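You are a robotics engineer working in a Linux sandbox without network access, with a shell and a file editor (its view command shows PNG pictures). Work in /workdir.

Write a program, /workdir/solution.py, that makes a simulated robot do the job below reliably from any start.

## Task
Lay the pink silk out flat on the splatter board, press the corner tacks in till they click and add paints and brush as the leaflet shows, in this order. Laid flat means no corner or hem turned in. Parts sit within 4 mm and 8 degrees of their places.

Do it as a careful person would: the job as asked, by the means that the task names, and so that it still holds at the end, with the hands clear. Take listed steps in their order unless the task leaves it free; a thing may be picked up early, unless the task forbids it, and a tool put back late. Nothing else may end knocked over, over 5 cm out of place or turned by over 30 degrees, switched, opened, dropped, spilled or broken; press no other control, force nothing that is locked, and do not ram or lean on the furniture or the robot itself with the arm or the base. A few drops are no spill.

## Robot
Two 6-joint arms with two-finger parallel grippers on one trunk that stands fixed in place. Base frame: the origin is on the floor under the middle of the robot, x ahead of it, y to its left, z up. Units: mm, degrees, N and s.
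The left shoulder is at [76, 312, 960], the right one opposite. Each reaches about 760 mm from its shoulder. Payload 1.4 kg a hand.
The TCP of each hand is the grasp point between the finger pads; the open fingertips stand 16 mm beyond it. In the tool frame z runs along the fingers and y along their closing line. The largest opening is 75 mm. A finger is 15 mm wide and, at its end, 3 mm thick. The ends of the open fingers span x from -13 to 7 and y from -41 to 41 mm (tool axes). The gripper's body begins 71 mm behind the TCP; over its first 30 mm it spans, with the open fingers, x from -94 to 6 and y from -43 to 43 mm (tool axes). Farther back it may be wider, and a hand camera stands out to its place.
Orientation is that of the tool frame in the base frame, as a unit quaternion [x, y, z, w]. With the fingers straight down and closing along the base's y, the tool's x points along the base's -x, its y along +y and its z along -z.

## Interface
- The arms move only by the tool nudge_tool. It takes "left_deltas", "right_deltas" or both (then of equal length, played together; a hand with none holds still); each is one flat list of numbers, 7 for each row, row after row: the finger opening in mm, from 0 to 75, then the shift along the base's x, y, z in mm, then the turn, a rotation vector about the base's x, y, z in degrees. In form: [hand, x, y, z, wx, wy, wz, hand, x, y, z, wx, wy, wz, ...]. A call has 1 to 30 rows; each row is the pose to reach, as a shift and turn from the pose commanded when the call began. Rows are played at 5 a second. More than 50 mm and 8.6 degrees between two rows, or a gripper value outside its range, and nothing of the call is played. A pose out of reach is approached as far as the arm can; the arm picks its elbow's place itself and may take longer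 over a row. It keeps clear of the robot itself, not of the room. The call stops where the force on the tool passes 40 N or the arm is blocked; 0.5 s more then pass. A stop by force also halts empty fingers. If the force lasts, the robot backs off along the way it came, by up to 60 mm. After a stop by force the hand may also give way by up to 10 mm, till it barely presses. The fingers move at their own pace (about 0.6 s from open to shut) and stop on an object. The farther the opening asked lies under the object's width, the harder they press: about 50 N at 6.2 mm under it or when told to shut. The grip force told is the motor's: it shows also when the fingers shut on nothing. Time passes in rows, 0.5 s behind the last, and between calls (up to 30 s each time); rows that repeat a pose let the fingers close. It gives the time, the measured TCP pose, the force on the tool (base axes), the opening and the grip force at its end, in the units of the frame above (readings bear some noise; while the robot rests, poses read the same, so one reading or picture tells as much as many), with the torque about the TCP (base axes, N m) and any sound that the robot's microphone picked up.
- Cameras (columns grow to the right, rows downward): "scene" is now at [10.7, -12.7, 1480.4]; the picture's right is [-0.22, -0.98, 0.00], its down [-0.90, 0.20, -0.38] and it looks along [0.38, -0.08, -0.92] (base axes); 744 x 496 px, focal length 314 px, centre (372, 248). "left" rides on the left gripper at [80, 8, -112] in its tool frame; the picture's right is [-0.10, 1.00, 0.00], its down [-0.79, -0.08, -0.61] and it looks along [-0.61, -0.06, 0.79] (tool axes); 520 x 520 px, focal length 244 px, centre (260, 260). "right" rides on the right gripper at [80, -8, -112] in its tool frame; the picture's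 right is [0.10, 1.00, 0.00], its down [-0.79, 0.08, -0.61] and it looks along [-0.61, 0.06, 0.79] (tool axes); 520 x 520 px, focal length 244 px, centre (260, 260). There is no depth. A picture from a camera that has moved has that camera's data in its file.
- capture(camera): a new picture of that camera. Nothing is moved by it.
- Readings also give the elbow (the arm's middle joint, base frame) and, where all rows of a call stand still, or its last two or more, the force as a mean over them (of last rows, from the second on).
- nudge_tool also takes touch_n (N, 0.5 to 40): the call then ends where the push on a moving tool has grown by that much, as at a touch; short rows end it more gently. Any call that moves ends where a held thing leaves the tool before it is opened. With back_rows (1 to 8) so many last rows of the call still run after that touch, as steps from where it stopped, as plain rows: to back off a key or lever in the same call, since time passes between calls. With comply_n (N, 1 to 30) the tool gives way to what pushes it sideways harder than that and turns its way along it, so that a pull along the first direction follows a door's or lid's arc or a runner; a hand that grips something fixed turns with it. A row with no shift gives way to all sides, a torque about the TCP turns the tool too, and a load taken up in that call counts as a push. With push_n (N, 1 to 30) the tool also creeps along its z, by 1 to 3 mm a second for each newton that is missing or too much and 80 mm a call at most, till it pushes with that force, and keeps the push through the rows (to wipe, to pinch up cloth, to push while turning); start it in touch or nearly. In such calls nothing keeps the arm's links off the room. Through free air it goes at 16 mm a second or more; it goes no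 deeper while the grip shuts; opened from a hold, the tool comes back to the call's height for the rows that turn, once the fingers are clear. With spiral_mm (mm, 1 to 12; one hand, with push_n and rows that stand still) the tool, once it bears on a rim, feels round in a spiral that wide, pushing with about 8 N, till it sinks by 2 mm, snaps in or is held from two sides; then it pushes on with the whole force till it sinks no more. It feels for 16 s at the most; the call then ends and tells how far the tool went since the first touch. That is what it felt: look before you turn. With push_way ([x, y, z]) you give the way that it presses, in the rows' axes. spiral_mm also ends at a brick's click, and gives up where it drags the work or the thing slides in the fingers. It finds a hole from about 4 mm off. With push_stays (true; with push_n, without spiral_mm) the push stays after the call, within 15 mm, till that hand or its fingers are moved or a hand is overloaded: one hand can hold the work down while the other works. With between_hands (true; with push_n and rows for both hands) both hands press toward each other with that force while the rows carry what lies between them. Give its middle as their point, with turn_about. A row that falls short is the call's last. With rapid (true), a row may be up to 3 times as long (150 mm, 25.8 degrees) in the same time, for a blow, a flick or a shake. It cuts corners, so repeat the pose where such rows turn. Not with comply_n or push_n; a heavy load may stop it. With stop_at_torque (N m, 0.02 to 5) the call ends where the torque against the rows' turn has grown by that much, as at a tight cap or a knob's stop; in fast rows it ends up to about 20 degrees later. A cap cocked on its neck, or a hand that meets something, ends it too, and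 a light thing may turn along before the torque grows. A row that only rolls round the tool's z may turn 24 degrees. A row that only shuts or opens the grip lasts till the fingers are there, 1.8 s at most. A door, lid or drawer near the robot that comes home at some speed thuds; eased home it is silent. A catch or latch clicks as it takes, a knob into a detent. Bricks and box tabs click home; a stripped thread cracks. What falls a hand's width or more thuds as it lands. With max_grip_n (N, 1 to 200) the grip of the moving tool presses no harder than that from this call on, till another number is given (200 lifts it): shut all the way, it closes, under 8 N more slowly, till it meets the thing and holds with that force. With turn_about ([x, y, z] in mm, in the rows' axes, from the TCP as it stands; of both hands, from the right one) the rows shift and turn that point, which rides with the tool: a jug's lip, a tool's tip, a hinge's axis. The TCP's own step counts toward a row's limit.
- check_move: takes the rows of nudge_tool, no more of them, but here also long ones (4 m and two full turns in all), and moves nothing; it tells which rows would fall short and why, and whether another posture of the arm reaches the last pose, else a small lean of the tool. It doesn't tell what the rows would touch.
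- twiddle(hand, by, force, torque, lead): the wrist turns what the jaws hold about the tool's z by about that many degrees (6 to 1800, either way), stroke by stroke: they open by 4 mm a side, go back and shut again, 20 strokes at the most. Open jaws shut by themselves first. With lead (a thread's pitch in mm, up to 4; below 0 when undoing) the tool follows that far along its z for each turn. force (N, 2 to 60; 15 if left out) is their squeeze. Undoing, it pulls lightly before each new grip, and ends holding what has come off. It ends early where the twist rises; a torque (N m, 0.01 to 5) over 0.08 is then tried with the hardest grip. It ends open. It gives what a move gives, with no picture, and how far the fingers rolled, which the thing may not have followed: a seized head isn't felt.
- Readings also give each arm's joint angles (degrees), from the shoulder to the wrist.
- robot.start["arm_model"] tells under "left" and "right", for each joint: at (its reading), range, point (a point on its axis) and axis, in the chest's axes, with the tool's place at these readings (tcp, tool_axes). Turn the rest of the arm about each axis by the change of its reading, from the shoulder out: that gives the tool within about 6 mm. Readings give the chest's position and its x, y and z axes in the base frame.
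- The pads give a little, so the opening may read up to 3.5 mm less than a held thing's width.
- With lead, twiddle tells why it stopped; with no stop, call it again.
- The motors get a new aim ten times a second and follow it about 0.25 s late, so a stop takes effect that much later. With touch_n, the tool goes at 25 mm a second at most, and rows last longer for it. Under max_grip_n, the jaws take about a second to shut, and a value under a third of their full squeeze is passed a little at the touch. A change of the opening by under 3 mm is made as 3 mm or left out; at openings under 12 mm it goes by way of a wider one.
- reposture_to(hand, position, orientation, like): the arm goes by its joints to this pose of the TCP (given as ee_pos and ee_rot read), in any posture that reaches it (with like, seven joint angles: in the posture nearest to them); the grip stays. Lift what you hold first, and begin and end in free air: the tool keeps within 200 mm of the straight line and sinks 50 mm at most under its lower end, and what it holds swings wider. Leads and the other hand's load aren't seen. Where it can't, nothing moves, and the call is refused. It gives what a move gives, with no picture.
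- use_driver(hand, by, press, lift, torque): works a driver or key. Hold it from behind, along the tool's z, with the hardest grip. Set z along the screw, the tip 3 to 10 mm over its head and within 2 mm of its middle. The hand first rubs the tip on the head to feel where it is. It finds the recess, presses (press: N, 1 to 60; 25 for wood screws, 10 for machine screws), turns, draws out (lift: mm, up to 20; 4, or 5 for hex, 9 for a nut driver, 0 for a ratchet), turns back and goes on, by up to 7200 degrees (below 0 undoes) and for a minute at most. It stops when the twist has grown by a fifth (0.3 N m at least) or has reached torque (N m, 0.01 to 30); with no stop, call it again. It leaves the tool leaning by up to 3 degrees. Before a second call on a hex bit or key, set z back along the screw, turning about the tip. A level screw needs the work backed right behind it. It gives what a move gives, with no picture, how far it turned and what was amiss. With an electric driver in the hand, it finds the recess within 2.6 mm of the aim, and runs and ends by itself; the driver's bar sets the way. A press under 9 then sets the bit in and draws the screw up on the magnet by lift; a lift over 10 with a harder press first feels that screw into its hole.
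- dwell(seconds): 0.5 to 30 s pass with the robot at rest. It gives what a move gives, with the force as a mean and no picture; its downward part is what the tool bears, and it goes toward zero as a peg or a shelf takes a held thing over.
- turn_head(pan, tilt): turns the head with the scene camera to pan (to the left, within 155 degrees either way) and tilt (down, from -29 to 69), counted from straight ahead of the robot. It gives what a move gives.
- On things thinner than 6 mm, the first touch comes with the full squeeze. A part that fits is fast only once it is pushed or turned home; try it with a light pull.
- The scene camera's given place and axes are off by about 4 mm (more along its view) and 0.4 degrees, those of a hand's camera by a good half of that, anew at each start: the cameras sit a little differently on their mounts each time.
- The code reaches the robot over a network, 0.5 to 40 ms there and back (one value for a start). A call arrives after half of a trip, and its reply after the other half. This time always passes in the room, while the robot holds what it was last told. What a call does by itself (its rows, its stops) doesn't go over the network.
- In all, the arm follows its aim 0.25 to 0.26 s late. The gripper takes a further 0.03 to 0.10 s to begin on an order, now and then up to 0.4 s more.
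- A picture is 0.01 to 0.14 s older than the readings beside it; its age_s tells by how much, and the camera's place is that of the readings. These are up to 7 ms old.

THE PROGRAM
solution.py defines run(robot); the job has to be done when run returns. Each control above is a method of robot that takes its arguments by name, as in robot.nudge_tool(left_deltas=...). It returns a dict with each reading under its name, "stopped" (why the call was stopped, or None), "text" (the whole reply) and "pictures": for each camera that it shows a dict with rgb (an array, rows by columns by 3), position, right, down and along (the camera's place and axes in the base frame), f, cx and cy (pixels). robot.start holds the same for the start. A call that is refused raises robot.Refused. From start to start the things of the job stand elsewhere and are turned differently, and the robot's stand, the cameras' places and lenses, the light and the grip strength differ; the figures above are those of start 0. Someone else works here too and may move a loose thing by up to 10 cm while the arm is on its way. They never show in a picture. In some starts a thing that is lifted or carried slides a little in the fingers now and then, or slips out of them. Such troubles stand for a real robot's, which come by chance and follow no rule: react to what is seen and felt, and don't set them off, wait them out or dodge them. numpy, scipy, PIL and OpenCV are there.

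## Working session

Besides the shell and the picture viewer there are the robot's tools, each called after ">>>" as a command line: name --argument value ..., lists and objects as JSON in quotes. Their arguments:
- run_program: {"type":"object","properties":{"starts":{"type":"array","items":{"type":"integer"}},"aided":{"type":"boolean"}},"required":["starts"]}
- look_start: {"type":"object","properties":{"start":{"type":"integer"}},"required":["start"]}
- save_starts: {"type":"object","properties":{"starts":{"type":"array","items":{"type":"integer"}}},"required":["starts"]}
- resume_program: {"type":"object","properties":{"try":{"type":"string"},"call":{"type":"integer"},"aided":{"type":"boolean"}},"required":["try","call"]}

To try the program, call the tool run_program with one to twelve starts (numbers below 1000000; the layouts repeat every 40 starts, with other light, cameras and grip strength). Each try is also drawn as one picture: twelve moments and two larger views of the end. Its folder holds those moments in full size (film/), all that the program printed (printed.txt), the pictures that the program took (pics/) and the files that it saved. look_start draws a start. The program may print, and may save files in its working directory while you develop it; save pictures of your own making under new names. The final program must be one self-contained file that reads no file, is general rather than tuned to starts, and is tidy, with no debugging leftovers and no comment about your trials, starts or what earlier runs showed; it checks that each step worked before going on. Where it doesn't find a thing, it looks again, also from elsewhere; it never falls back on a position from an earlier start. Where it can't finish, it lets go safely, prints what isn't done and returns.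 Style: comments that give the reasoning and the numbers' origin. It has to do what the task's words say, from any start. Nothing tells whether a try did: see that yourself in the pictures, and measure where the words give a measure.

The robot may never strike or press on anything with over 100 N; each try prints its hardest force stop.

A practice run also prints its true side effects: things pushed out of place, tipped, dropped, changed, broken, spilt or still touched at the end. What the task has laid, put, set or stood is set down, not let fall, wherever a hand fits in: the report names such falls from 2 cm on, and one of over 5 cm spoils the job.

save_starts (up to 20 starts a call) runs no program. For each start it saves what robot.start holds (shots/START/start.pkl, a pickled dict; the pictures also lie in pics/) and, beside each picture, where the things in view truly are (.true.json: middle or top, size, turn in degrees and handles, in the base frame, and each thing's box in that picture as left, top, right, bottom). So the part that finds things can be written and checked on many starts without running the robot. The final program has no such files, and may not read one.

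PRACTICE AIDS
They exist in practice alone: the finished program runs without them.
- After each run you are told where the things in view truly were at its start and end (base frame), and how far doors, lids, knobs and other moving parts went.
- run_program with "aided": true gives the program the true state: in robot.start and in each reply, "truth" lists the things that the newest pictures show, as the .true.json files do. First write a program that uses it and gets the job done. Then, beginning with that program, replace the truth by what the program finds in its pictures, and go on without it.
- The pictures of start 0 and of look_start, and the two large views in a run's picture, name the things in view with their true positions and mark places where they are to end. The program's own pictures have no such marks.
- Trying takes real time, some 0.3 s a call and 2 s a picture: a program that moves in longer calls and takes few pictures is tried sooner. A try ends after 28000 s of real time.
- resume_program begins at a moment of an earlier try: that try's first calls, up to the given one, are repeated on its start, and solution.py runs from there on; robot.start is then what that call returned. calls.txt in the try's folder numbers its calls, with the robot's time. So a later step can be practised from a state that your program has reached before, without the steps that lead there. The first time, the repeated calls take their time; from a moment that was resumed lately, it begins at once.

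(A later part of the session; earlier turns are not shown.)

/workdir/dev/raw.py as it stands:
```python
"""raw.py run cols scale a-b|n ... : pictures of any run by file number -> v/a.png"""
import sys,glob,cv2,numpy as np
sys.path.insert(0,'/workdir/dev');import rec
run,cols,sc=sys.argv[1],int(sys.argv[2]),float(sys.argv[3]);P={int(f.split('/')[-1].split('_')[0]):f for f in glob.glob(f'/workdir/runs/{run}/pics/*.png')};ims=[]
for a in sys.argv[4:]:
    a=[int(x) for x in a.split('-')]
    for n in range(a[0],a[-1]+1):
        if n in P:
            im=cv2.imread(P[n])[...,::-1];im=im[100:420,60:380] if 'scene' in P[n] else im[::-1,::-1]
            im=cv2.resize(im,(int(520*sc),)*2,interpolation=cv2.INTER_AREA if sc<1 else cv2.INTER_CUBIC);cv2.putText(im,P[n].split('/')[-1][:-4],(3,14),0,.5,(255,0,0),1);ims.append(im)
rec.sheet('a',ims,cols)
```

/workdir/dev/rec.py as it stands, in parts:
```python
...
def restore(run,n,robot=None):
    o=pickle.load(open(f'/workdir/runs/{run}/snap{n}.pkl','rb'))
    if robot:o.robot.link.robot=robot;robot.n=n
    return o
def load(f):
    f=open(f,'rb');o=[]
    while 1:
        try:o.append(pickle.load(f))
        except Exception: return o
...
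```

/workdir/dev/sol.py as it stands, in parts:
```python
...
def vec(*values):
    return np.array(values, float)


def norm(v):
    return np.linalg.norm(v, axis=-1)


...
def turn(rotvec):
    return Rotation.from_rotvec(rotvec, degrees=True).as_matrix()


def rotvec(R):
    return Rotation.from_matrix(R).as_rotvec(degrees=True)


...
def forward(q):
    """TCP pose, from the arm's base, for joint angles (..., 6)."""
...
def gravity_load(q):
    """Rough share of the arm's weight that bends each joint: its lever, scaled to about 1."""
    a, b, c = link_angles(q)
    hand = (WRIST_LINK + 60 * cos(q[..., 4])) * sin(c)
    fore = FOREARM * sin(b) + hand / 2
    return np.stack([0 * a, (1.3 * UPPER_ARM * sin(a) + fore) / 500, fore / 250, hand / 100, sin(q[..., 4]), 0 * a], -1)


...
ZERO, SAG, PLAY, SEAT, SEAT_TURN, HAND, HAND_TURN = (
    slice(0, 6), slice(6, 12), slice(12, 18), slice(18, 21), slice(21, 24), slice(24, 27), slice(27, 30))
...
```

```bash
cd /workdir; cp dev/solution_061.py solution.py; grep -vE "seated <|found <|before pick|held <" runs/062_start647/out.txt | cut -c1-210 | head -120
```

```text
[52 108s] silk lack [152.  66.] T[[-11 -239 -20] [2 -368 -20] [-107 -400 -20] [-103 -188 -18]] 0.43 top35
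[59 118s] pinch [ -87.7 -216.5  -20. ] 57.44 1.6
[92 189s] silk lack [ 41. -16.] T[[74 -40 0] [94 -168 0] [-149 -120 0] [-97 119 1]] 0.88 top22
[104 208s] slid right [61.6  9. ] [27.3 54.2]
[128 264s] silk lack [41.  7.] T[[87 9 0] [125 -112 0] [-123 -97 0] [-96 148 1]] 0.87 top22
[137 279s] slid right [-97.7 -75.6] [-47.5 -52.3]
[161 334s] silk lack [  9. -10.] T[[85 14 0] [75 -175 -8] [-170 -151 0] [-142 95 1]] 0.97 top19
[172 353s] slid right [55.3 24.8] [45.1 62.4]
[196 409s] silk lack [14.  2.] T[[126 78 0] [128 -116 0] [-118 -113 3] [-110 135 1]] 0.96 top18
[204 421s] slid right [-95.  -88.3] [-29.3 -30.4]
[228 475s] silk lack [-11. -20.] T[[109 93 0] [97 -153 0] [-149 -143 1] [-138 104 1]] 1.0 top4
[239 494s] slid right [85.6 70.4] [16.6 33. ]
[263 550s] silk lack [3. 6.] T[[124 130 0] [130 -104 0] [-117 -119 2] [-122 129 1]] 0.98 top15
[273 563s] slid right [105.2 -82.8] [ -7.7 -17.3]
[297 618s] silk lack [-0.3 -0.3] short [-4.1  4.9  3.9 -5.8  5.7 -4.1 -4.1  3.6] miss 8.8 T[[130 118 0] [116 -129 0] [-130 -116 1] [-117 131 1]] 1.0 top4
[310 634s] slid right [  93.6 -104.5] [5.7 4.1]
[334 688s] silk lack [-0.4 -0.1] short [-3.9  4.9  3.9 -5.8  4.2 -2.1 -4.3  3.2] miss 8.0 T[[129 118 0] [117 -127 0] [-130 -116 2] [-117 131 1]] 1.0 top5
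[344 702s] slid right [-105.5  -94.5] [ 3.9 -4.9]
[368 757s] silk lack [-0.8  1.2] short [-3.8  2.7  2.8 -3.8  4.1 -2.6 -2.7  3.2] miss 6.9 T[[128 119 0] [118 -127 0] [-129 -120 1] [-119 128 1]] 1.0 top4
[380 772s] slid right [  94.9 -103.1] [7.1 4.1]
[404 826s] silk lack [-0.5 -0.5] short [-1.   2.   3.  -2.8  0.7 -0.9 -3.2  2.2] miss 5.0 T[[127 121 0] [122 -125 0] [-126 -121 2] [-119 128 1]] 1.0 top5
[412 838s] slid right [-97.3 104.6] [-3.  -2.8]
[436 894s] silk lack [-1.2 -0.6] short [-1.3  1.1 -0.3 -0.3  1.4 -0.3 -0.2 -0.1] miss 3.2 T[[124 124 0] [122 -124 0] [-125 -122 2] [-123 125 3]] 1.0 top4
[436 894s] snap 
[468 964s] silk lack [-1.2 -0.6] short [-1.2  1.  -0.2 -0.3  1.4 -0.2 -0.2 -0.2] miss 3.2 T[[124 124 0] [122 -124 0] [-125 -122 2] [-123 125 3]] 1.0 top4
[472 982s] examined 2 <tack [-147.2  485.5   -0.3] tilt 0@157 q0.86 err [-1.2 -0.5  0.7] t0> [-0.3  0.9 -1.5]
[472 982s] plan 3.37 right 45.0 [131. -95.   9.] [0. 0. 1.]
  [476] stopped in row 20 (right hand): the arm was blocked; the commanded pose is now the measured one stopped in row 20 (right hand): the arm was blocked; the commanded pose is now the measured one
  [477] stopped in row 3 (right hand): the arm was blocked; the commanded pose is now the measured one stopped in row 3 (right hand): the arm was blocked; the commanded pose is now the measured one
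[477 999s] TROUBLE the right arm was stopped on its way
  [478] stopped in row 2 (right hand): the arm was blocked; the commanded pose is now the measured one stopped in row 2 (right hand): the arm was blocked; the commanded pose is now the measured one
  [479] stopped in row 1 (right hand): the arm was blocked; the commanded pose is now the measured one stopped in row 1 (right hand): the arm was blocked; the commanded pose is now the measured one
  [480] stopped in row 2 (right hand): the arm was blocked; the commanded pose is now the measured one stopped in row 2 (right hand): the arm was blocked; the commanded pose is now the measured one
  [481] stopped in row 3 (right hand): the arm was blocked; the commanded pose is now the measured one stopped in row 3 (right hand): the arm was blocked; the commanded pose is now the measured one
[508 1058s] seat checked tack 2 False
[529 1118s] silk lack [-1.1 -0.7] short [-1.3  1.3 -0.3 -0.5  1.3 -0.3 -0.3  0. ] miss 2.8 T[[124 124 0] [122 -124 0] [-125 -122 2] [-123 125 3]] 1.0 top4
[533 1137s] examined 2 <tack [-33.5 282.2  -0.5] tilt 0@-178 q0.97 err [-0.5 -0.8  0.5] t0> [ 0.2  0.1 -0.5]
[533 1137s] plan 3.43 right 20.0 [131. -95.   9.] [0. 0. 1.]
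[552 1163s] gripped 15.5 [2.9 0.4 5.5] <tack [-32.7 282.8  -0.5] tilt 0@1 q0.91 err [ 0.3 -0.2 -0.5] t2>
[574 1187s] stir 0.0 6.79 <tack [128.5 -95.1  15.8] tilt 0@-9 q0.00 err [ 1.5 -0.1 -4.2] t2>
[576 1192s] stir 0.0 5.47 <tack [127.6 -94.6  14.5] tilt 0@-6 q0.00 err [ 0.6  0.4 -5.5] t2>
[591 1207s] down [-0.4 -0.9 -3. ] [-3.6  0.2  1.3] <tack [130.5 -95.8   6. ] tilt 0@-28 q0.00 err [-0.5 -0.8 -3. ] t1>
  [594] None heard: snap
[594 1211s] pressed 15 [ 0.   0.4 15.3] True <tack [128.6 -94.1  -3.4] tilt 1@-37 q0.00 err [ -2.4   0.9 -11.4] t1>
[605 1232s] examined 2 <tack [280.7 341.6   1.1] tilt 1@-173 q0.94 err [-0.3 -0.4  2.1] t0> [-0.4  0.1  1.8]
[605 1232s] plan 3.78 left 55.0 [-131.  -95.    9.] [0. 0. 1.]
[617 1244s] gripped 15.5 [-0.5 -0.3  0.7] <tack [280.  342.7  -0.5] tilt 1@0 q0.97 err [-1.   0.7 -1.5] t0>
[637 1264s] down [-0.6  1.3  0.3] [-1.6  2.2  2.9] <tack [-131.6  -93.6    9.3] tilt 0@-67 q0.00 err [-0.6  0.4 -1.7] t4>
  [640] None heard: snap
[640 1268s] pressed 15 [-1.4  3.2 17.4] True <tack [-132.7  -91.9   -0.1] tilt 0@-53 q0.00 err [-1.7  3.1 -8.1] t2>
[651 1288s] examined 2 <tack [-95.3 422.2  -3.9] tilt 33@89 q0.96 err [-0.3 -0.8  0.1] t35> [-0.3 -0.3  0.2]
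[651 1288s] plan 5.07 left 45.0 [131.  95.   9.] [0. 0. 1.]
[666 1303s] gripped 15.2 [-3.5  0.5 -2.5] <tack [-93.8 422.7  -3.6] tilt 33@90 q0.84 err [ 4.2 -0.3  0.4] t35>
[687 1326s] stir 0.0 5.78 <tack [130.8  95.   14.8] tilt 0@98 q0.00 err [ 0.8 -1.  -3.2] t0>
[689 1330s] down [-0.3  0.9 -1.5] [0.5 0.5 0.2] <tack [130.6  95.9   7.5] tilt 0@-26 q0.00 err [ 0.6 -0.1 -2.5] t3>
  [692] None heard: snap
[692 1334s] pressed 15 [-1.6  0.6 16. ] True <tack [129.5  96.2  -2. ] tilt 0@2 q0.00 err [ -1.5   1.2 -10. ] t1>
[703 1351s] examined 2 <tack [-146.7  485.4   -0.1] tilt 1@137 q0.88 err [-0.7 -0.6  0.9] t0> [-0.4  0.2  0.5]
[703 1351s] plan 2.72 left 10.0 [-131.   95.    9.] [0. 0. 1.]
[716 1362s] gripped 15.5 [ 1.7 -0.4  1.1] <tack [-145.7  485.4   -0.2] tilt 1@-158 q0.85 err [ 0.3  0.4 -0.2] t2>
[737 1384s] down [-0.2 -0.   1.1] [ 1.4 -2.1  0.2] <tack [-131.2   95.1   10.1] tilt 0@-65 q0.00 err [-0.2  0.1  1.1] t1>
  [740] None heard: snap
[740 1387s] pressed 15 [ 1.4 -2.5 16.9] True <tack [-132.2   96.     5.3] tilt 0@-70 q0.00 err [-1.2  1.  -2.7] t1>
[751 1404s] examined 2 <red pot [ 70.9 396.9   0.3] tilt 0@-179 q0.78 err [-0.1 -0.1  0.3] t0> [-0.2  0.1  1. ]
[751 1404s] plan 3.7 left 20.0 [ 55.  198.    9.5] [0. 0. 1.]
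[759 1413s] gripped 35.0 [ 0.4 -0.5 -0.4] <red pot [ 71.9 396.7  -0.7] tilt 0@180 q0.79 err [ 0.9 -0.3 -0.7] t0>
[780 1433s] down [ 0.1  0.1 -1.2] [-0.1  0.   0.6] <red pot [ 55.1 198.1   8.2] tilt 0@-57 q0.00 err [ 0.1 -0.9 -1.8] t1>
[791 1449s] examined 2 <blue pot [ 42.3 303.7  -0.4] tilt 1@-142 q0.95 err [ 0.3 -0.3 -0.4] t0> [ 0.3  0.  -0.2]
[791 1449s] plan 3.63 left 15.0 [ -3.  198.    9.5] [0. 0. 1.]
[795 1455s] TROUBLE the blue pot is no longer where it was
[825 1501s] seat checked blue pot 2 False
[846 1562s] silk lack [-0.6 -0.6] short [-1.1  0.7 -0.2 -0.4  1.3 -0.2 -0.2 -0. ] miss 3.2 T[[124 124 0] [122 -124 0] [-125 -122 1] [-124 125 3]] 1.0 top4
[850 1571s] examined 2 <blue pot [ 38.7 373.   -0.3] tilt 1@-104 q0.91 err [-0.3 -0.  -0.3] t0> [-0.2 -0.1 -0.2]
[850 1571s] plan 3.41 left 15.0 [ -3.  198.    9.5] [0. 0. 1.]
[863 1584s] gripped 35.0 [ 0.9 -1.  -0.6] <blue pot [ 39.7 372.6  -0.8] tilt 0@-97 q0.93 err [ 0.7  0.6 -0.8] t0>
[882 1602s] stir 0.0 7.95 <blue pot [ -4.6 200.3  17.4] tilt 1@-55 q0.00 err [ 0.4 -0.7 -2.6] t2>
[884 1607s] stir 0.0 7.61 <blue pot [ -4.8 200.4  17.1] tilt 1@-53 q0.00 err [ 0.2 -0.6 -2.9] t2>
[900 1624s] stir 0.0 7.83 <blue pot [ -5.  199.3  17.3] tilt 1@-40 q0.00 err [ 0.  -0.7 -2.7] t2>
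[902 1628s] down [-0.1  0.3 -1.6] [ 0.5 -1.1  2.1] <blue pot [ -3.1 198.2   7.9] tilt 0@60 q0.00 err [-0.1 -0.8 -1.1] t1>
[913 1646s] examined 2 <black pot [-179.8  246.2   -0.6] tilt 0@155 q0.61 err [ 0.2 -0.8 -0.6] t0> [ 0.1 -0.2 -0.2]
[913 1646s] plan 4.28 left 10.0 [-61.  198.    9.5] [0. 0. 1.]
[922 1657s] gripped 35.0 [ 1.   0.3 -0.3] <black pot [-179.6  245.9   -1. ] tilt 0@171 q0.79 err [-0.6 -1.1 -1. ] t0>
[947 1680s] down [-0.1  0.3 -1.7] [-0.6  1.3  1.2] <black pot [-61.1 198.4   7.8] tilt 0@-45 q0.00 err [-0.1 -0.6 -1.2] t0>
[958 1696s] examined 2 <yellow pot [165.1 273.2   0.2] tilt 1@-136 q0.95 err [ 0.1 -0.8  0.2] t0> [ 0.5 -0.3 -0.3]
[958 1696s] plan 5.41 left 30.0 [-119.   198.     9.5] [0. 0. 1.]
[967 1706s] gripped 34.7 [ 0.1 -1.4 -0.2] <yellow pot [166.4 272.4  -1. ] tilt 1@-136 q0.78 err [ 1.4  0.4 -1. ] t1>
[988 1728s] down [ 0.4  0.1 -1.3] [-0.4  0.1  2.9] <yellow pot [-118.6  198.1    8.2] tilt 0@180 q0.00 err [ 1.4 -0.9 -0.8] t1>
[999 1744s] examined 2 <brush [-27.6 494.8  -4.1] tilt 90@-11 q0.99 err [ 0.4 -0.2  1.9] t90> [-1.2  0.3  2.8]
[999 1744s] plan 8.16 left 85.0 [119.  198.   81.5] [0. 0. 1.]
[1013 1757s] gripped 10.8 [-1.3  0.3 -0.4] <brush [-28.1 495.3  -4.1] tilt 90@-11 q0.99 err [-0.1 -0.7  1.9] t90>
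[1034 1780s] down [-2.3  1.6 -1. ] [-2.9  1.8  3.8] <brush [116.7 199.7  80.5] tilt 0@-18 q0.00 err [-0.3 -0.3 -0.5] t2>
[1088 1888s] silk lack [-0.6 -0.6] short [-1.2  0.7 -0.2 -0.3  1.3 -0.2 -0.2 -0.1] miss 3.2 T[[124 124 0] [122 -124 0] [-125 -122 1] [-124 125 3]] 1.0 top4
The splatter board is set up.
```

```bash
cd /workdir/dev; cat calls.py; cat > t_blk.py <<'E'
import rec,sol,sys
from sol import *
run,a,b,hand=sys.argv[1],int(sys.argv[2]),int(sys.argv[3]),sys.argv[4];side=1 if hand=='left' else -1
f=open(f'/workdir/runs/{run}/replies.pkl','rb');import pickle
prev=None
while 1:
    try:n,name,kw,r=pickle.load(f)
    except Exception:break
    if n>b:break
    if name in('check_move',):continue
    if n>=a and hand+'_deltas' in kw:
        d=np.reshape(kw[hand+'_deltas'],(-1,7))
        sw,sh,_,el,pi,ya,ro=r[hand+'_joint angles'];q=vec(-side*sw,sh,el,pi,side*(ya-90),side*ro)
        print(n,f"{r['t']:.1f}",len(d),'last',d[-1],'pos',np.array(r[hand+'_ee_pos']),'q',q,'F',np.array(r[hand+'_ft_force']),'T',np.array(r[hand+'_wrist_torque']).round(2).tolist(),(r['stopped'] or '')[:22])
    prev=r
E
python3 t_blk.py 062_start647 473 484 right;python3 t_blk.py 062_start647 534 556 right; python3 - <<'E'
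import rec,sol,numpy as np
o=rec.restore('062_start647',436)
for a in o.robot.arms: print(a.name,'zero',a.errors[:6],'sag',a.errors[6:12],'play',a.errors[12:18].round(2).tolist(),'droop',a.droop,'fric',a.friction.round(2).tolist(),a.gain)
E
```

```text
"""calls.py run a b [hand] [thing]: compact list of calls"""
import sys,rec,numpy as np
run,a,b=sys.argv[1],int(sys.argv[2]),int(sys.argv[3]);hand=sys.argv[4] if len(sys.argv)>4 else 'left';thing=sys.argv[5] if len(sys.argv)>5 else 'tack'
B=rec.LAY[int(run.split('start')[-1])%40][0]
import pickle
f=open(f'/workdir/runs/{run}/replies.pkl','rb')
while 1:
    try:n,name,kw,r=pickle.load(f)
    except Exception:break
    if a<=n<=b and hand+'_ee_pos' in r:
        p=np.array(r[hand+'_ee_pos'])-B
        T=[t for t in r.get('truth',[]) if t['name'].endswith(thing)]
        t=min(T,key=lambda t:np.linalg.norm(t['centre']-B-p)) if T else None
        d=kw.get(hand+'_deltas')
        print(n,name[:5],f"{r['t']:.1f}",len(d)//7 if d else '',np.array(d[-7:]) if d else '',p,np.array(r[hand+'_ft_force']),r[hand+'_gripper_width'],t and (t['centre']-B,t['tilt']),'STOP' if r['stopped'] else '')
475 992.5 21 last [ 35.6 346.8 302.  -60.9  -8.6 -27.4  71.6] pos [ 546.6 -200.9  940.5] q [10.5 31.3 76.3 41.   4.3  5.1] F [ 0.6 -0.2  0.4] T [-0.01, 0.07, -0.02] 
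476 997.5 20 last [  35.6 -274.3  529.8  -70.7   16.3  -19.7   64.2] pos [276.8 332.3 875.7] q [69.7 59.1 55.8  9.2  8.1 10. ] F [-0.9  0.4  0.3] T [-0.03, -0.02, -0.03] stopped in row 20 (rig
477 999.2 3 last [ 35.6  -9.1  -3.3 -13.4  -1.8   1.    0.3] pos [272.2 330.5 871.9] q [70.  59.2 55.9 10.   8.2  9.8] F [ 0.  -0.3 -0.2] T [0.0, 0.0, 0.03] stopped in row 3 (righ
478 1000.7 2 last [35.6 -5.4 -1.6 -9.6 -1.1  0.6  0.2] pos [269.8 328.3 865.9] q [70.1 59.3 56.8  9.8  8.2  9.6] F [ 0.2 -0.2 -0.4] T [0.01, 0.0, 0.01] stopped in row 2 (righ
479 1002.2 1 last [55.  0.  0.  0.  0.  0.  0.] pos [270.3 328.1 865.9] q [70.1 59.3 56.8  9.8  8.2  9.6] F [ 0.   0.7 -0.3] T [0.01, 0.0, -0.05] stopped in row 1 (righ
480 1003.6 2 last [55.  -5.4 -1.7 -9.5 -1.   0.6  0.2] pos [267.9 325.9 859.7] q [70.2 59.3 57.5  9.7  8.2  9.5] F [-0.5 -1.3 -0.4] T [0.01, 0.0, 0.0] stopped in row 2 (righ
481 1005.2 3 last [55.  -3.4  3.8 27.3  1.1 -0.2  0.2] pos [266.2 327.  868.8] q [70.3 59.1 55.6 12.2  8.2  9.2] F [-0.4 -1.1  0.2] T [0.02, -0.02, -0.01] stopped in row 3 (righ
482 1010.0 21 last [  55.   256.5 -584.3   78.9  -16.8   22.1  -71.9] pos [ 523.7 -256.5  943.6] q [ 4.3 27.9 79.4 45.6  4.2  4.6] F [3.  1.2 0. ] T [0.02, 0.0, 0.01] 
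483 1014.6 20 last [  55.  -323.7 -241.3   51.     8.2   22.9  -63.9] pos [ 202.2 -500.1  998.7] q [-54.7  -0.3 100.   75.7   0.1  -0.1] F [ 0.1  0.7 -0.7] T [0.01, -0.01, 0.02] 
536 1148.4 16 last [ 35.6 285.2 218.8 -58.6 -10.5  -8.4  25.6] pos [ 483.5 -282.8  938.5] q [  3.3  29.2  76.5  60.1 -10.3 -31.6] F [-3.2 -1.  -0.7] T [0.01, 0.0, 0.01] 
537 1152.0 15 last [ 35.6 -80.7 423.6 -87.3   6.9 -13.5  22.3] pos [405.  139.4 856. ] q [ 54.   54.9  53.9  49.  -19.9 -59. ] F [-1.1 -0.9  0. ] T [-0.04, 0.04, 0.04] 
538 1152.7 1 last [ 35.6   2.1 -13.9   1.1  -1.    0.3  -0.2] pos [403.1 127.1 840.1] q [ 53.5  54.8  57.1  48.  -20.  -58.6] F [0.8 3.  0.3] T [-0.01, -0.01, -0.04] 
539 1153.5 1 last [35.6  2.1  5.8 17.5  1.9 -0.6  0.3] pos [407.7 132.2 859.7] q [ 53.4  53.3  56.1  48.2 -19.9 -58.6] F [1.9 2.  0.3] T [-0.06, 0.03, -0.03] 
540 1154.4 1 last [ 35.6  -9.   -3.2 -18.   -2.    1.6   0.6] pos [401.6 131.4 853.3] q [ 53.7  53.5  56.8  48.3 -19.5 -58.5] F [1.5 2.4 0.5] T [-0.01, 0.01, -0.03] 
542 1155.3 1 last [ 35.6   5.9   4.9 -26.5   0.3  -1.2  -0.4] pos [407.5 136.8 833.4] q [ 53.8  55.1  58.7  43.4 -20.1 -58.6] F [-1.4 -2.   1.7] T [0.0, 0.0, 0.01] 
543 1156.1 1 last [35.6 -3.   0.  -4.7 -0.3  1.   0.5] pos [404.6 134.2 824.6] q [ 53.7  56.   58.9  43.7 -19.8 -58.5] F [-2.5 -2.4 -0.4] T [0.02, -0.05, -0.03] 
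544 1156.8 1 last [35.6  2.1  2.   5.5  0.5 -0.7 -0.2] pos [406.5 137.3 830.2] q [ 53.8  56.   57.6  44.2 -20.  -58.6] F [ 1.1  1.9 -0.2] T [-0.01, 0.03, 0.02] 
545 1157.6 1 last [35.6  0.3 -4.5 -0.9 -0.1  0.3 -0.2] pos [404.4 131.4 818.9] q [ 53.6  56.1  59.8  43.1 -20.  -58.6] F [ 1.5  3.3 -0.3] T [-0.01, 0.02, 0.02] 
547 1158.7 2 last [ 35.6   4.7   2.1 -22.5   0.2   0.8  -0.2] pos [407.7 134.9 808.5] q [ 53.4  57.7  59.2  41.6 -19.5 -58.6] F [-1.8 -2.4 -0.2] T [0.01, -0.04, -0.03] 
548 1159.5 1 last [35.6  0.4  0.1 -3.6  0.1  0.3  0. ] pos [408.1 136.2 803.6] q [ 53.4  58.6  58.6  41.4 -19.2 -58.5] F [-3.3 -4.  -0.1] T [-0.01, -0.06, -0.04] 
549 1160.3 1 last [35.6  0.3 -0.5  9.7  0.7 -0.4 -0.3] pos [407.7 134.9 801.7] q [ 53.3  58.6  59.1  41.2 -19.1 -58.6] F [0.9 1.8 0.1] T [-0.04, -0.02, -0.03] 
550 1161.1 1 last [35.6  0.6 -2.5  3.  -0.6 -0.4 -0.1] pos [407.2 132.1 802.9] q [ 53.2  58.   59.8  41.3 -19.1 -58.5] F [-0.9 -1.1  0.5] T [0.01, -0.04, -0.01] 
551 1161.8 1 last [35.6 -1.7  8.6  6.   0.9 -0.7  0.6] pos [408.5 137.1 810.7] q [ 53.4  58.   58.3  42.  -19.3 -58.5] F [ 1.7  2.  -0.5] T [-0.04, 0.0, 0.02] 
552 1162.8 1 last [0. 0. 0. 0. 0. 0. 0.] pos [408.5 137.  812. ] q [ 53.4  57.9  58.1  42.4 -19.3 -58.5] F [-0.5 -1.3  0. ] T [-0.03, 0.01, 0.01] 
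553 1163.8 2 last [ 0.  -3.9 -1.1 12.3 -0.3  0.4  0.2] pos [406.4 137.6 819.8] q [ 53.6  57.3  57.4  43.7 -19.3 -58.5] F [ 0.1  0.  -0.9] T [-0.01, -0.01, 0.0] 
554 1164.9 3 last [ 0.  -1.7 -1.3 36.4  0.1  0.1 -0.1] pos [404.4 134.4 854.4] q [ 53.6  55.1  53.5  50.3 -19.2 -58.5] F [ 0.7 -0.3 -0.4] T [-0.02, -0.05, 0.03] 
556 1169.1 18 last [   0.   175.6 -416.9    4.   -10.7   -2.7    8.8] pos [ 581.9 -280.2  880. ] q [ 2.5 39.5 77.1 31.8 -1.   0.3] F [-0.8 -0.4  1.2] T [-0.01, 0.03, -0.01] 
left zero [ 0.4 -0.4  0.2  1.3  0.2 -2.7] sag [ 0.   0.4  0.8  0.2 -0.3  0. ] play [-0.13, -0.05, -0.06, -0.03, -0.02, -0.05] droop [-0.3  0.3  1.5 -2.2 -0.1  0.6] fric [0.11, 1.09, 0.52, 0.18, 0.46, 0.21] [0.9 0.9 0.9]
right zero [ 0.1 -1.2  0.8  9.4  2.2  1.8] sag [ 0.   0.9  0.3  0.3 -0.4  0. ] play [-0.19, -0.13, -0.08, -0.05, -0.06, -0.04] droop [-0.3 -0.1  0.5 -0.4  0.3 -3.1] fric [0.35, 0.6, 0.48, 0.18, 0.15, 0.24] [1.  1.  1.1]
```

```bash
cd /workdir; grep -l "was blocked" runs/*/out.txt | while read f; do echo "$f $(grep -c 'was blocked' $f) $(ls $(dirname $f) | grep -E 'replies|snap' | tr '\n' ' ')"; done; for d in runs/057_start7 runs/057_start16; do grep -B1 "TROUBLE the.*stopped" $d/out.txt | cut -c1-250; done
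```

```text
runs/015_start8/out.txt 1 replies.pkl 
runs/041_start78/out.txt 5 snap187.pkl 
runs/044_start408/out.txt 1 snap128.pkl 
runs/044_start487/out.txt 23 snap132.pkl 
runs/048_start487/out.txt 6 snap206.pkl 
runs/049_start487/out.txt 6 snap99.pkl 
runs/057_start7/out.txt 9 replies.pkl snap212.pkl 
runs/059_start7/out.txt 1 replies.pkl snap32.pkl 
runs/062_start647/out.txt 6 replies.pkl snap436.pkl 
  [463] stopped in row 1 (right hand): the arm was blocked; the commanded pose is now the measured one stopped in row 1 (right hand): the arm was blocked; the commanded pose is now the measured one
[463 656s] TROUBLE the right arm was stopped
  [365] None left hand out of reach, approached as far as the arm can: row 1 (row 1: the arm would meet the robot's body; short by 3.0 mm and 3.0 degrees)
[365 566s] TROUBLE the left arm was stopped on its way
```

```bash
cd /workdir/dev; cat > t_blk2.py <<'E'
import rec,sol,sys,glob,pickle
from sol import *
for run in sys.argv[1:]:
    o=pickle.load(open(glob.glob(f'/workdir/runs/{run}/snap*.pkl')[0],'rb'));rows=[]
    f=open(f'/workdir/runs/{run}/replies.pkl','rb')
    while 1:
        try:n,name,kw,r=pickle.load(f)
        except Exception:break
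        if name!='nudge_tool':continue
        for a in o.robot.arms:
            if a.name+'_deltas' not in kw:continue
            sw,sh,_,el,pi,ya,ro=r[a.name+'_joint angles'];q=vec(-a.side*sw,sh,el,pi,a.side*(ya-90),a.side*ro);e=a.errors
            p,R=forward(q);p2,R2=forward(q+e[ZERO]+e[SAG]*gravity_load(q));S=turn(e[SEAT_TURN])
            d=S@(p2+R2@e[HAND])+e[SEAT]-p
            rows.append((a.name,n,norm(p2-p),norm(d),norm(rotvec(S@R2@R.T)),'blocked' in (r['stopped'] or ''),q,norm(vec(*r[a.name+'_ft_force'])),d))
    for a in o.robot.arms:
        X=[x for x in rows if x[0]==a.name]
        print(run,a.name,'zero',a.errors[:6],'seat',a.errors[SEAT],a.errors[SEAT_TURN],'max ok: joints %.1f all %.1f rot %.1f'%tuple(np.max([x[2:5] for x in X if not x[5]],0)))
        for x in X:
            if x[5]:print('   BLOCKED',x[1],'%.1f %.1f %.1f'%x[2:5],x[6],'F %.1f'%x[7],x[8])
        if any(x[5] for x in X):
            for x in sorted([x for x in X if not x[5]],key=lambda x:-x[3])[:8]:print('   ok',x[1],'%.1f %.1f %.1f'%x[2:5],x[6],'F %.1f'%x[7],x[8])
E
python3 t_blk2.py 062_start647 062_start641 057_start7 057_start16
```

```text
062_start647 left zero [ 0.4 -0.4  0.2  1.3  0.2 -2.7] seat [ 5.8 -1.4 -4. ] [ 0.1 -0.8  0. ] max ok: joints 19.2 all 22.1 rot 4.4
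062_start647 right zero [ 0.1 -1.2  0.8  9.4  2.2  1.8] seat [44.7 -2.4 -7.4] [-0.1  0.3  0. ] max ok: joints 48.9 all 57.1 rot 11.8
   BLOCKED 476 50.2 61.7 11.2 [69.7 59.1 55.8  9.2  8.1 10. ] F 1.0 [ 26.1 -35.  -43.5]
   BLOCKED 477 50.1 61.5 11.1 [70.  59.2 55.9 10.   8.2  9.8] F 0.4 [ 26.1 -35.6 -42.8]
   BLOCKED 478 50.1 61.3 11.1 [70.1 59.3 56.8  9.8  8.2  9.6] F 0.5 [ 26.  -36.1 -42.2]
   BLOCKED 479 50.1 61.3 11.1 [70.1 59.3 56.8  9.8  8.2  9.6] F 0.8 [ 26.  -36.1 -42.2]
   BLOCKED 480 50.0 61.2 11.1 [70.2 59.3 57.5  9.7  8.2  9.5] F 1.4 [ 25.9 -36.5 -41.8]
   BLOCKED 481 49.9 61.2 11.1 [70.3 59.1 55.6 12.2  8.2  9.2] F 1.2 [ 26.  -36.5 -41.6]
   ok 972 47.4 57.1 11.0 [ 65.6 -35.6 147.7  13.1 -16.3 -13.8] F 0.8 [ 24.9 -32.6 -39.7]
   ok 868 47.5 52.8 11.1 [ 54.5 -34.8 137.9  21.7 -15.2 -13. ] F 0.5 [ 19.8 -28.1 -40.1]
   ok 764 48.0 49.7 11.1 [ 45.4 -23.6 133.   14.6 -11.1 -10.2] F 1.0 [ 15.6 -24.2 -40.5]
   ok 671 47.9 48.3 11.1 [ 28.6  -7.4 141.5 -18.5  -9.3  -6.4] F 0.7 [ 13.4 -13.2 -44.5]
   ok 1018 48.5 47.4 11.2 [ 37.7   4.9 112.8   6.4  -7.3  -6.9] F 1.1 [ 12.1 -20.5 -41. ]
   ok 909 45.2 44.6 10.2 [-55.9   0.6  99.5  74.8   1.4   1.8] F 1.2 [23.9 37.5 -2. ]
   ok 927 47.8 44.5 10.6 [ 42.8 -14.6 128.9  18.3   6.   10. ] F 1.0 [ 11.6 -26.1 -34.2]
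   ok 542 48.8 44.5 11.8 [ 53.8  55.1  58.7  43.4 -20.1 -58.6] F 3.0 [ 10.7 -36.1 -23.8]
062_start641 left zero [-0.2 -0.4  0.1 -2.9  1.8 -3.6] seat [-12.2  -7.7  -1. ] [-0.2 -0.3 -0. ] max ok: joints 12.8 all 14.4 rot 5.7
062_start641 right zero [ 0.7 -0.4 -0.   0.6 -1.6 -2.5] seat [ 2.  -3.3 -4.9] [ 0.1 -0.3  0. ] max ok: joints 7.8 all 10.3 rot 3.0
057_start7 left zero [-0.3 -0.1 -0.1  1.3  0.3 -2.5] seat [ 7.  -1.5 -2. ] [ 0.  -0.9 -0. ] max ok: joints 20.0 all 17.2 rot 4.6
057_start7 right zero [-0.4 -0.4 -1.4 11.   2.2  2.1] seat [ 36.9  -5.7 -13.5] [ 0.1 -0.1 -0. ] max ok: joints 48.4 all 64.1 rot 12.1
   BLOCKED 461 48.5 64.5 11.4 [70.9 61.9 46.4 18.7  4.3  4.8] F 1.5 [ 24.5 -41.9 -42.5]
   BLOCKED 463 48.4 64.0 11.4 [70.  62.9 47.3 17.3  4.5  5.4] F 1.0 [ 23.8 -41.9 -42.1]
   BLOCKED 464 48.5 64.1 11.4 [70.  62.9 46.6 17.8  4.4  5.5] F 1.2 [ 23.9 -41.8 -42.3]
   BLOCKED 465 48.5 64.1 11.4 [70.  62.9 46.6 17.8  4.4  5.5] F 1.0 [ 23.9 -41.8 -42.3]
   BLOCKED 466 48.4 64.0 11.4 [70.  62.8 47.4 17.5  4.1  5.5] F 1.7 [ 23.8 -42.  -42. ]
   BLOCKED 467 48.4 63.9 11.4 [70.  62.2 46.1 19.6  3.8  5.5] F 0.7 [ 23.7 -42.1 -41.9]
   BLOCKED 491 47.3 30.2 11.4 [ 21.4  57.1  39.8  60.2  -6.1 -46.4] F 2.9 [ -7.3 -20.8 -20.6]
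   BLOCKED 560 45.8 53.2 11.3 [ 56.5 -48.1 142.7  35.4 -13.3 -17.1] F 0.8 [ 11.9 -36.2 -37.1]
   BLOCKED 561 45.8 53.5 11.3 [ 57.5 -47.2 142.7  35.1 -13.7 -17.9] F 0.7 [ 12.4 -36.8 -36.8]
   ok 462 48.4 64.1 11.4 [70.7 63.  47.3 17.8  4.9  5.4] F 2.8 [ 24.2 -42.3 -41.7]
   ok 610 45.3 51.5 11.5 [ 45.5 -25.4 134.1  14.4 -10.7  -9.9] F 0.8 [  9.9 -29.  -41.4]
   ok 514 44.1 49.9 11.4 [ 27.3  -8.9 143.3 -19.1  -7.9  -6.2] F 1.6 [  9.5 -17.1 -45.9]
   ok 233 47.4 47.7 11.8 [ 53.2  51.9  57.9  46.4 -18.3 -59.5] F 3.2 [  7.2 -40.8 -23.6]
   ok 246 47.2 47.5 11.8 [ 53.7  55.6  59.5  42.3 -19.3 -58.6] F 5.8 [  7.5 -41.  -22.7]
   ok 235 47.2 47.3 11.8 [ 53.7  53.8  56.7  47.7 -19.9 -58.4] F 0.2 [  7.4 -41.2 -22. ]
   ok 238 47.1 47.2 11.8 [ 53.6  55.1  60.3  42.6 -19.8 -58.8] F 3.6 [  7.4 -41.  -22.2]
   ok 245 47.1 47.2 11.8 [ 53.4  57.9  59.8  40.1 -19.8 -58.6] F 1.1 [  7.3 -40.8 -22.5]
057_start16 left zero [-0.1 -0.3 -0.4  0.3  0.5 -0.3] seat [ 6.9 -1.  -5.6] [-0.1 -0.9 -0. ] max ok: joints 11.1 all 11.1 rot 1.5
057_start16 right zero [ 0.3 -0.   0.3 -2.2 -0.6 -0.6] seat [-0.5  0.3 -2.1] [ 0.  -0.8  0. ] max ok: joints 8.9 all 7.5 rot 2.6
```

```bash
cd /workdir; ls runs/061_start641/pics/*.png | sed 's/.*\///' | tail -75 | tr '\n' ' '; echo; awk '$1>440{printf "%s:%s ", $1,substr($4,1,2)} END{print ""}' runs/061_start641/calls.txt | sed 's/[0-9]*:nu/n/g; s/:ca//g; s/:ch/CHECK/g' | cut -c1-1500
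```

```text
551_left.png 553_left.png 556_scene.png 558_left.png 560_left.png 563_left.png 565_left.png 578_scene.png 580_right.png 582_right.png 584_right.png 586_right.png 589_left.png 591_left.png 593_left.png 595_left.png 597_left.png 599_left.png 601_left.png 604_scene.png 606_left.png 608_left.png 612_left.png 617_left.png 629_scene.png 631_right.png 633_right.png 635_right.png 637_right.png 640_left.png 642_left.png 644_left.png 646_left.png 648_left.png 650_left.png 652_left.png 655_scene.png 657_left.png 659_left.png 663_left.png 668_left.png 679_scene.png 681_right.png 683_right.png 685_right.png 687_right.png 690_left.png 692_left.png 694_left.png 696_left.png 698_left.png 700_left.png 702_left.png 704_scene.png 706_left.png 708_left.png 712_left.png 717_left.png 728_scene.png 730_right.png 732_right.png 734_right.png 736_right.png 739_left.png 741_left.png 743_left.png 745_left.png 747_left.png 749_left.png 751_left.png 753_scene.png 755_left.png 757_left.png 760_left.png 765_left.png 
n 442 n 444 n 446 n n 449 n 451 n 453 n 455 n 457 n 459 n 461 n 463 n 465 n 467 468CHECK n 470 n 472 n n n n n n n n n n n n 485 n 487 n 489 n 491 n 493 n n 496 n 498 n 500 n 502 n 504 n 506 n 508 n 510 n 512 n 514 515CHECK n 517 n 519 n n n n n n n n n n n n 532 n 534 n 536 n 538 n 540 n n 543 n 545 n 547 n 549 n 551 n 553 n 555 n 557 n 559 n 561 562CHECK n n 565 n n n n 570 n n n n n n n n n n n 582 n 584 n 586 n 588 n 590 n n 593 n 595 n 597 n 599 n 601 n 603 n 605 n 607 n 609 n 611 612CHECK n n 615 n n n n 620 n n n n n n n n n n 631 n 633 n 635 n 637 n 639 n n 642 n 644 n 646 n 648 n 650 n 652 n 654 n 656 n 658 n 660 661CHECK n n 664 n n n n 669 n n n n n n n n n n 680 n 682 n 684 n 686 n 688 n n 691 n 693 n 695 n 697 n 699 n 701 n 703 n 705 n 707 n 709 710CHECK n 712 n n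 n n 717 n n n n n n n n n n n n 
```

View /workdir/runs/061_start641/film.png

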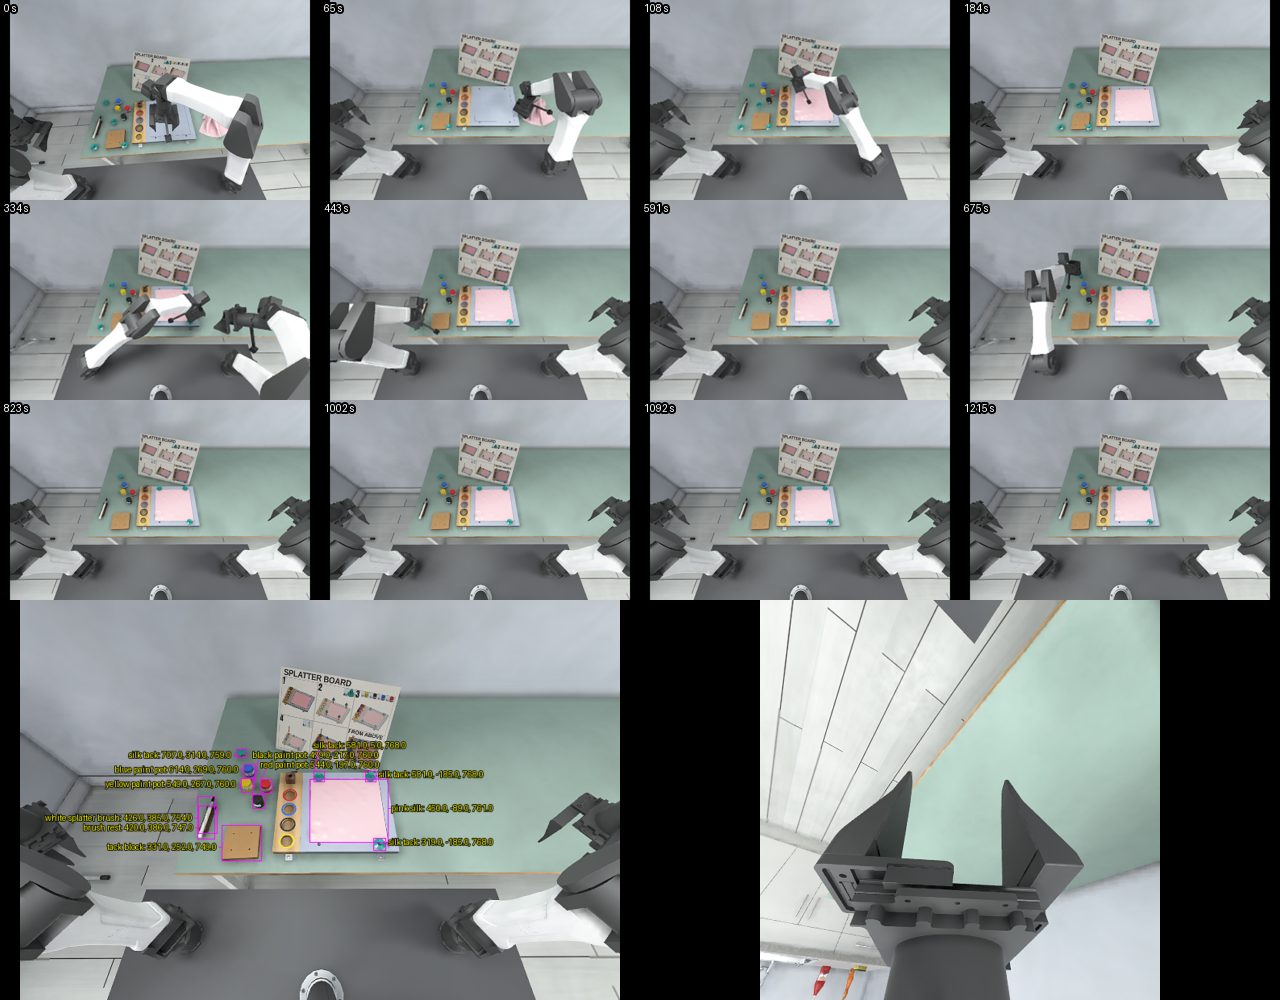

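```bash
cd /workdir/dev; python3 raw.py 061_start641 4 0.62 608 612 617 659 663 668 708 712 717 757 760 765; cat ../runs/061_start641/pics/765_left.json | head -c 900
```

```text
{"position": [573.9, 357.8, 819.6], "right": [0.2995, 0.954, -0.0073], "down": [0.0462, -0.0069, 0.9989], "along": [0.953, -0.2995, -0.0461], "f": 244.3, "cx": 260.0, "cy": 260.0, "age_s": 0.051}
```

View /workdir/v/a.png

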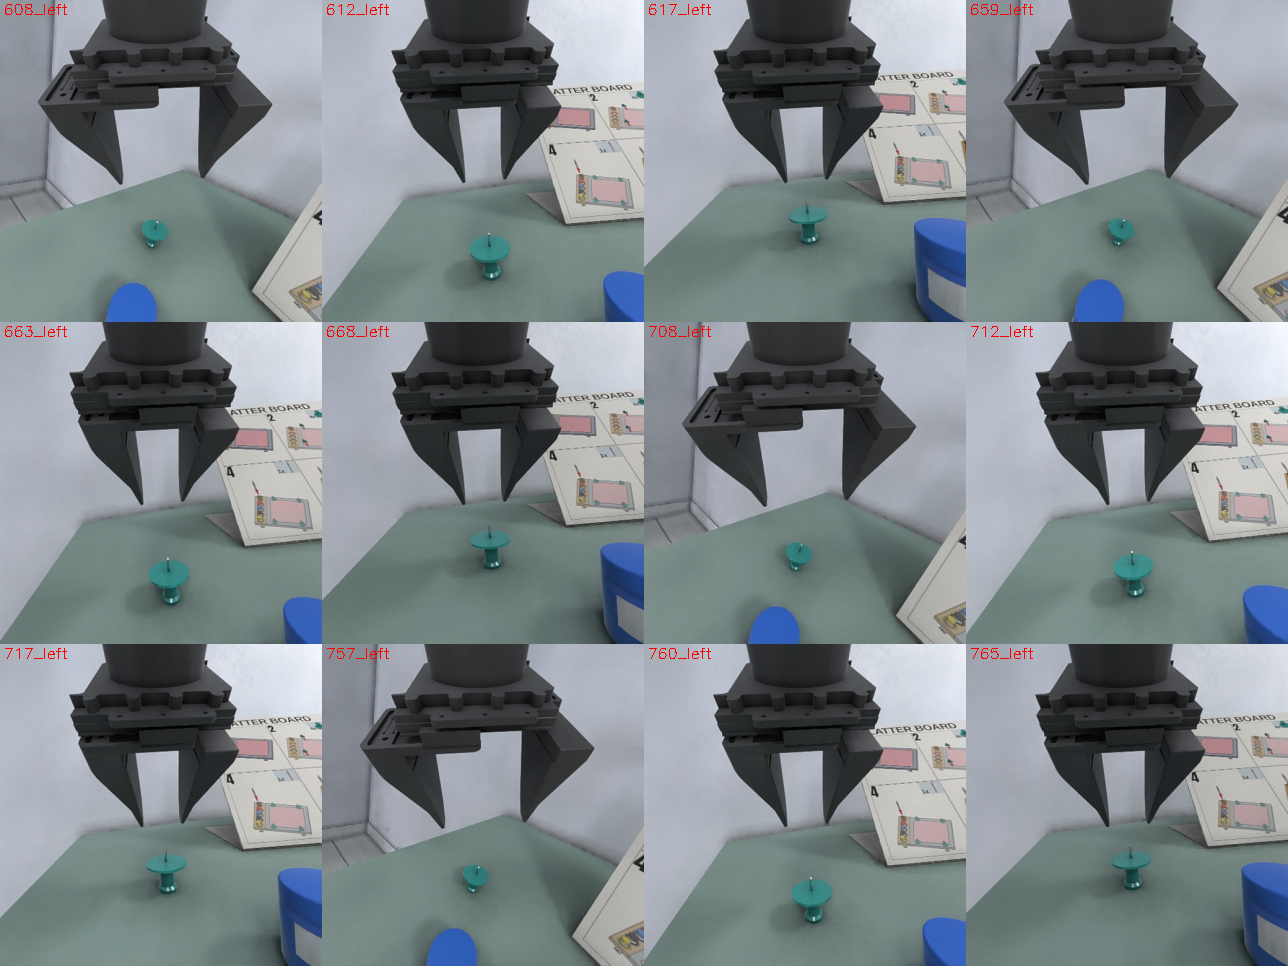

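```bash
cd /workdir; cd dev; python3 raw.py 061_start641 6 0.41 440-500 ; grep -hE "pot .* t(9[5-9]|1[0-9][0-9])>" ../runs/05[6-9]*/out.txt ../runs/06*/out.txt | cut -c1-140 | head; echo ---; grep -hE "tack .* t(1[3-9][0-9])>" ../runs/0[3-6]*/out.txt | cut -c1-140 | head -5; cat t_drop.py; cat t_plan.py | head -40
```

```text
---
"""parts dropped where they were taken: lying any way within 45 mm"""
from t_mc import *
def case2(k,v,seed):
    rng=np.random.default_rng(seed*100+k+7777);room=make(k,v)
    kind=[POT,POT,TACK][seed%3]
    parts=[p for p in room.loose if p.shape is kind];part=parts[rng.integers(len(parts))];room.loose.remove(part)
    for _ in range(500):
        c=part.centre+heading(rng.uniform(0,360))*rng.uniform(0,50)
        tilt={TACK:rng.choice([35,113]),POT:90}[kind];way=rng.uniform(0,360)
        new=part.resting(c,sin(tilt)*heading(way)+cos(tilt)*UP,ground(c));pts=np.vstack(new.pieces+[new.foot,new.centre])
        if np.ptp(ground(pts))==0 and pts[:,0].min()>-205 and pts[:,1].max()<525 and sample(room.to_leaflet,WORK_AREA.pixel(pts)).min()>5 and min(o.distance(pts).min() for o in room.block+room.rest+[room.holder]+[p.solid() for p in room.loose])>2 and not(ground(c)==0 and c[1]>150):break
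    else:return None
    g=[i for i,goal in enumerate(GOALS) if goal.name==new.name][-1]
    room.placed=GOALS[:g];room.loose=[p for p in room.loose if p.name not in [q.name for q in room.placed]]+[new]
    rebare(room);return room,new,GOALS[g]
if __name__=='__main__':
  for k,v in rec.scenes(range(int(sys.argv[1]),40,2)):
    for seed in range(int(sys.argv[2]),int(sys.argv[3])):
        x=case2(k,v,seed)
        if x:
            room,part,goal=x;t0=time.time()
            print(k,seed,part.name,(part.centre+rec.LAY[k][0]).round(),part.centre[:2].round(),f'{angle_between(part.axis,UP):.0f}@{bearing(part.axis):.0f}',chain(*x),f'{time.time()-t0:.0f}s',flush=True)
import sys,time;sys.path.insert(0,'/workdir/dev')
import rec,sol,pickle,cv2
from sol import *
class L:pass
AX=pickle.load(open('/workdir/dev/tackaxes.pkl','rb'));ERR=pickle.load(open('/workdir/dev/errs.pkl','rb'))
def make(k,v):
    B,T=rec.LAY[k];l=L();l.reply=pickle.load(open(f'/workdir/shots/{k}/start.pkl','rb'))
    arms=[Arm(l,n) for n in HANDS]
    for j,a in enumerate(arms):
        a.base=a.base-B;a.errors=ERR[(k+5*j)%12].copy()
        q=backward(vec(230,a.side*280,780)-ARM_BASE[a.name],tool(0,-10,0));a.errors[SEAT]-=a.pose(q)[0]+B-(230+2,a.side*280,780+2)
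    room=Room(arms);room.mask(v);room.chart([v])
    for a in arms:a.q=PARKED[a.name]
    for t in T:
        n=t['name']
        if 'centre' not in t:continue
        c=vec(*t['centre'])-B
        if 'pot' in n:room.loose.append(Part(POT,n.split()[0],c-20*UP))
        if n=='silk tack':ax=sin(t['tilt'])*heading(AX.get((k,tuple(t['centre'])),0))+cos(t['tilt'])*UP;room.loose.append(Part(TACK,'teal',c-19.5*ax,ax))
        if 'white' in n:ax=heading(t['yaw']+90);room.loose.append(Part(BRUSH,'white',c-81*ax,ax));room.note_rest(room.loose[-1])
        if 'block' in n:room.seen=room.block;room.block=[Solid(c,(55,55,9),rot('z',t['yaw']))]
    room.to_leaflet=np.float32(Solid((400,40-50*(k in(17,32)),0),(215,210,500)).distance(WORK_AREA.points))
    return room
def rebare(room):
    X=WORK_AREA.points;room.bare=WORK_AREA.depth((X[...,2]<0)&(X[...,0]>-212)&(X[...,1]<525)&(room.to_leaflet>0)&(np.min([o.distance(X+5*UP) for o in room.block+room.rest+[p.solid() for p in room.loose]],0)>5))
if __name__=='__main__':
  for k,v in rec.scenes([int(a) for a in sys.argv[1:]] or range(40)):
    room=make(k,v);s='';t0=time.time();rebare(room)
    for goal in GOALS[:int(__import__("os").environ.get("N",9))]:
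        parts=[p for p in room.loose if p.name==goal.name]
        if not parts: s+=' |none';continue
        part=parts[0] if len(parts)==1 else min(parts,key=lambda p:room.plan(p,goal)[0])
        s+=' |'+part.colour[:3]*(part.shape is not TACK)
        for leg in range(3):
            c,arm,held,to=room.plan(part,goal)
            if c==np.inf:s+=f' XXXX{(part.centre+rec.LAY[k][0])[:2].round()}';break
            s+=f' {arm.name[0]}{atan2(-held.axis[0],-held.axis[2]):.0f}'+'D'*(held.girth==37.4)+(f'({c:.0f})' if leg==0 else '')
            room.loose.remove(part);part=to;room.loose.append(part)
            if to is goal:break
        room.loose.remove(part);room.placed.append(goal)
```

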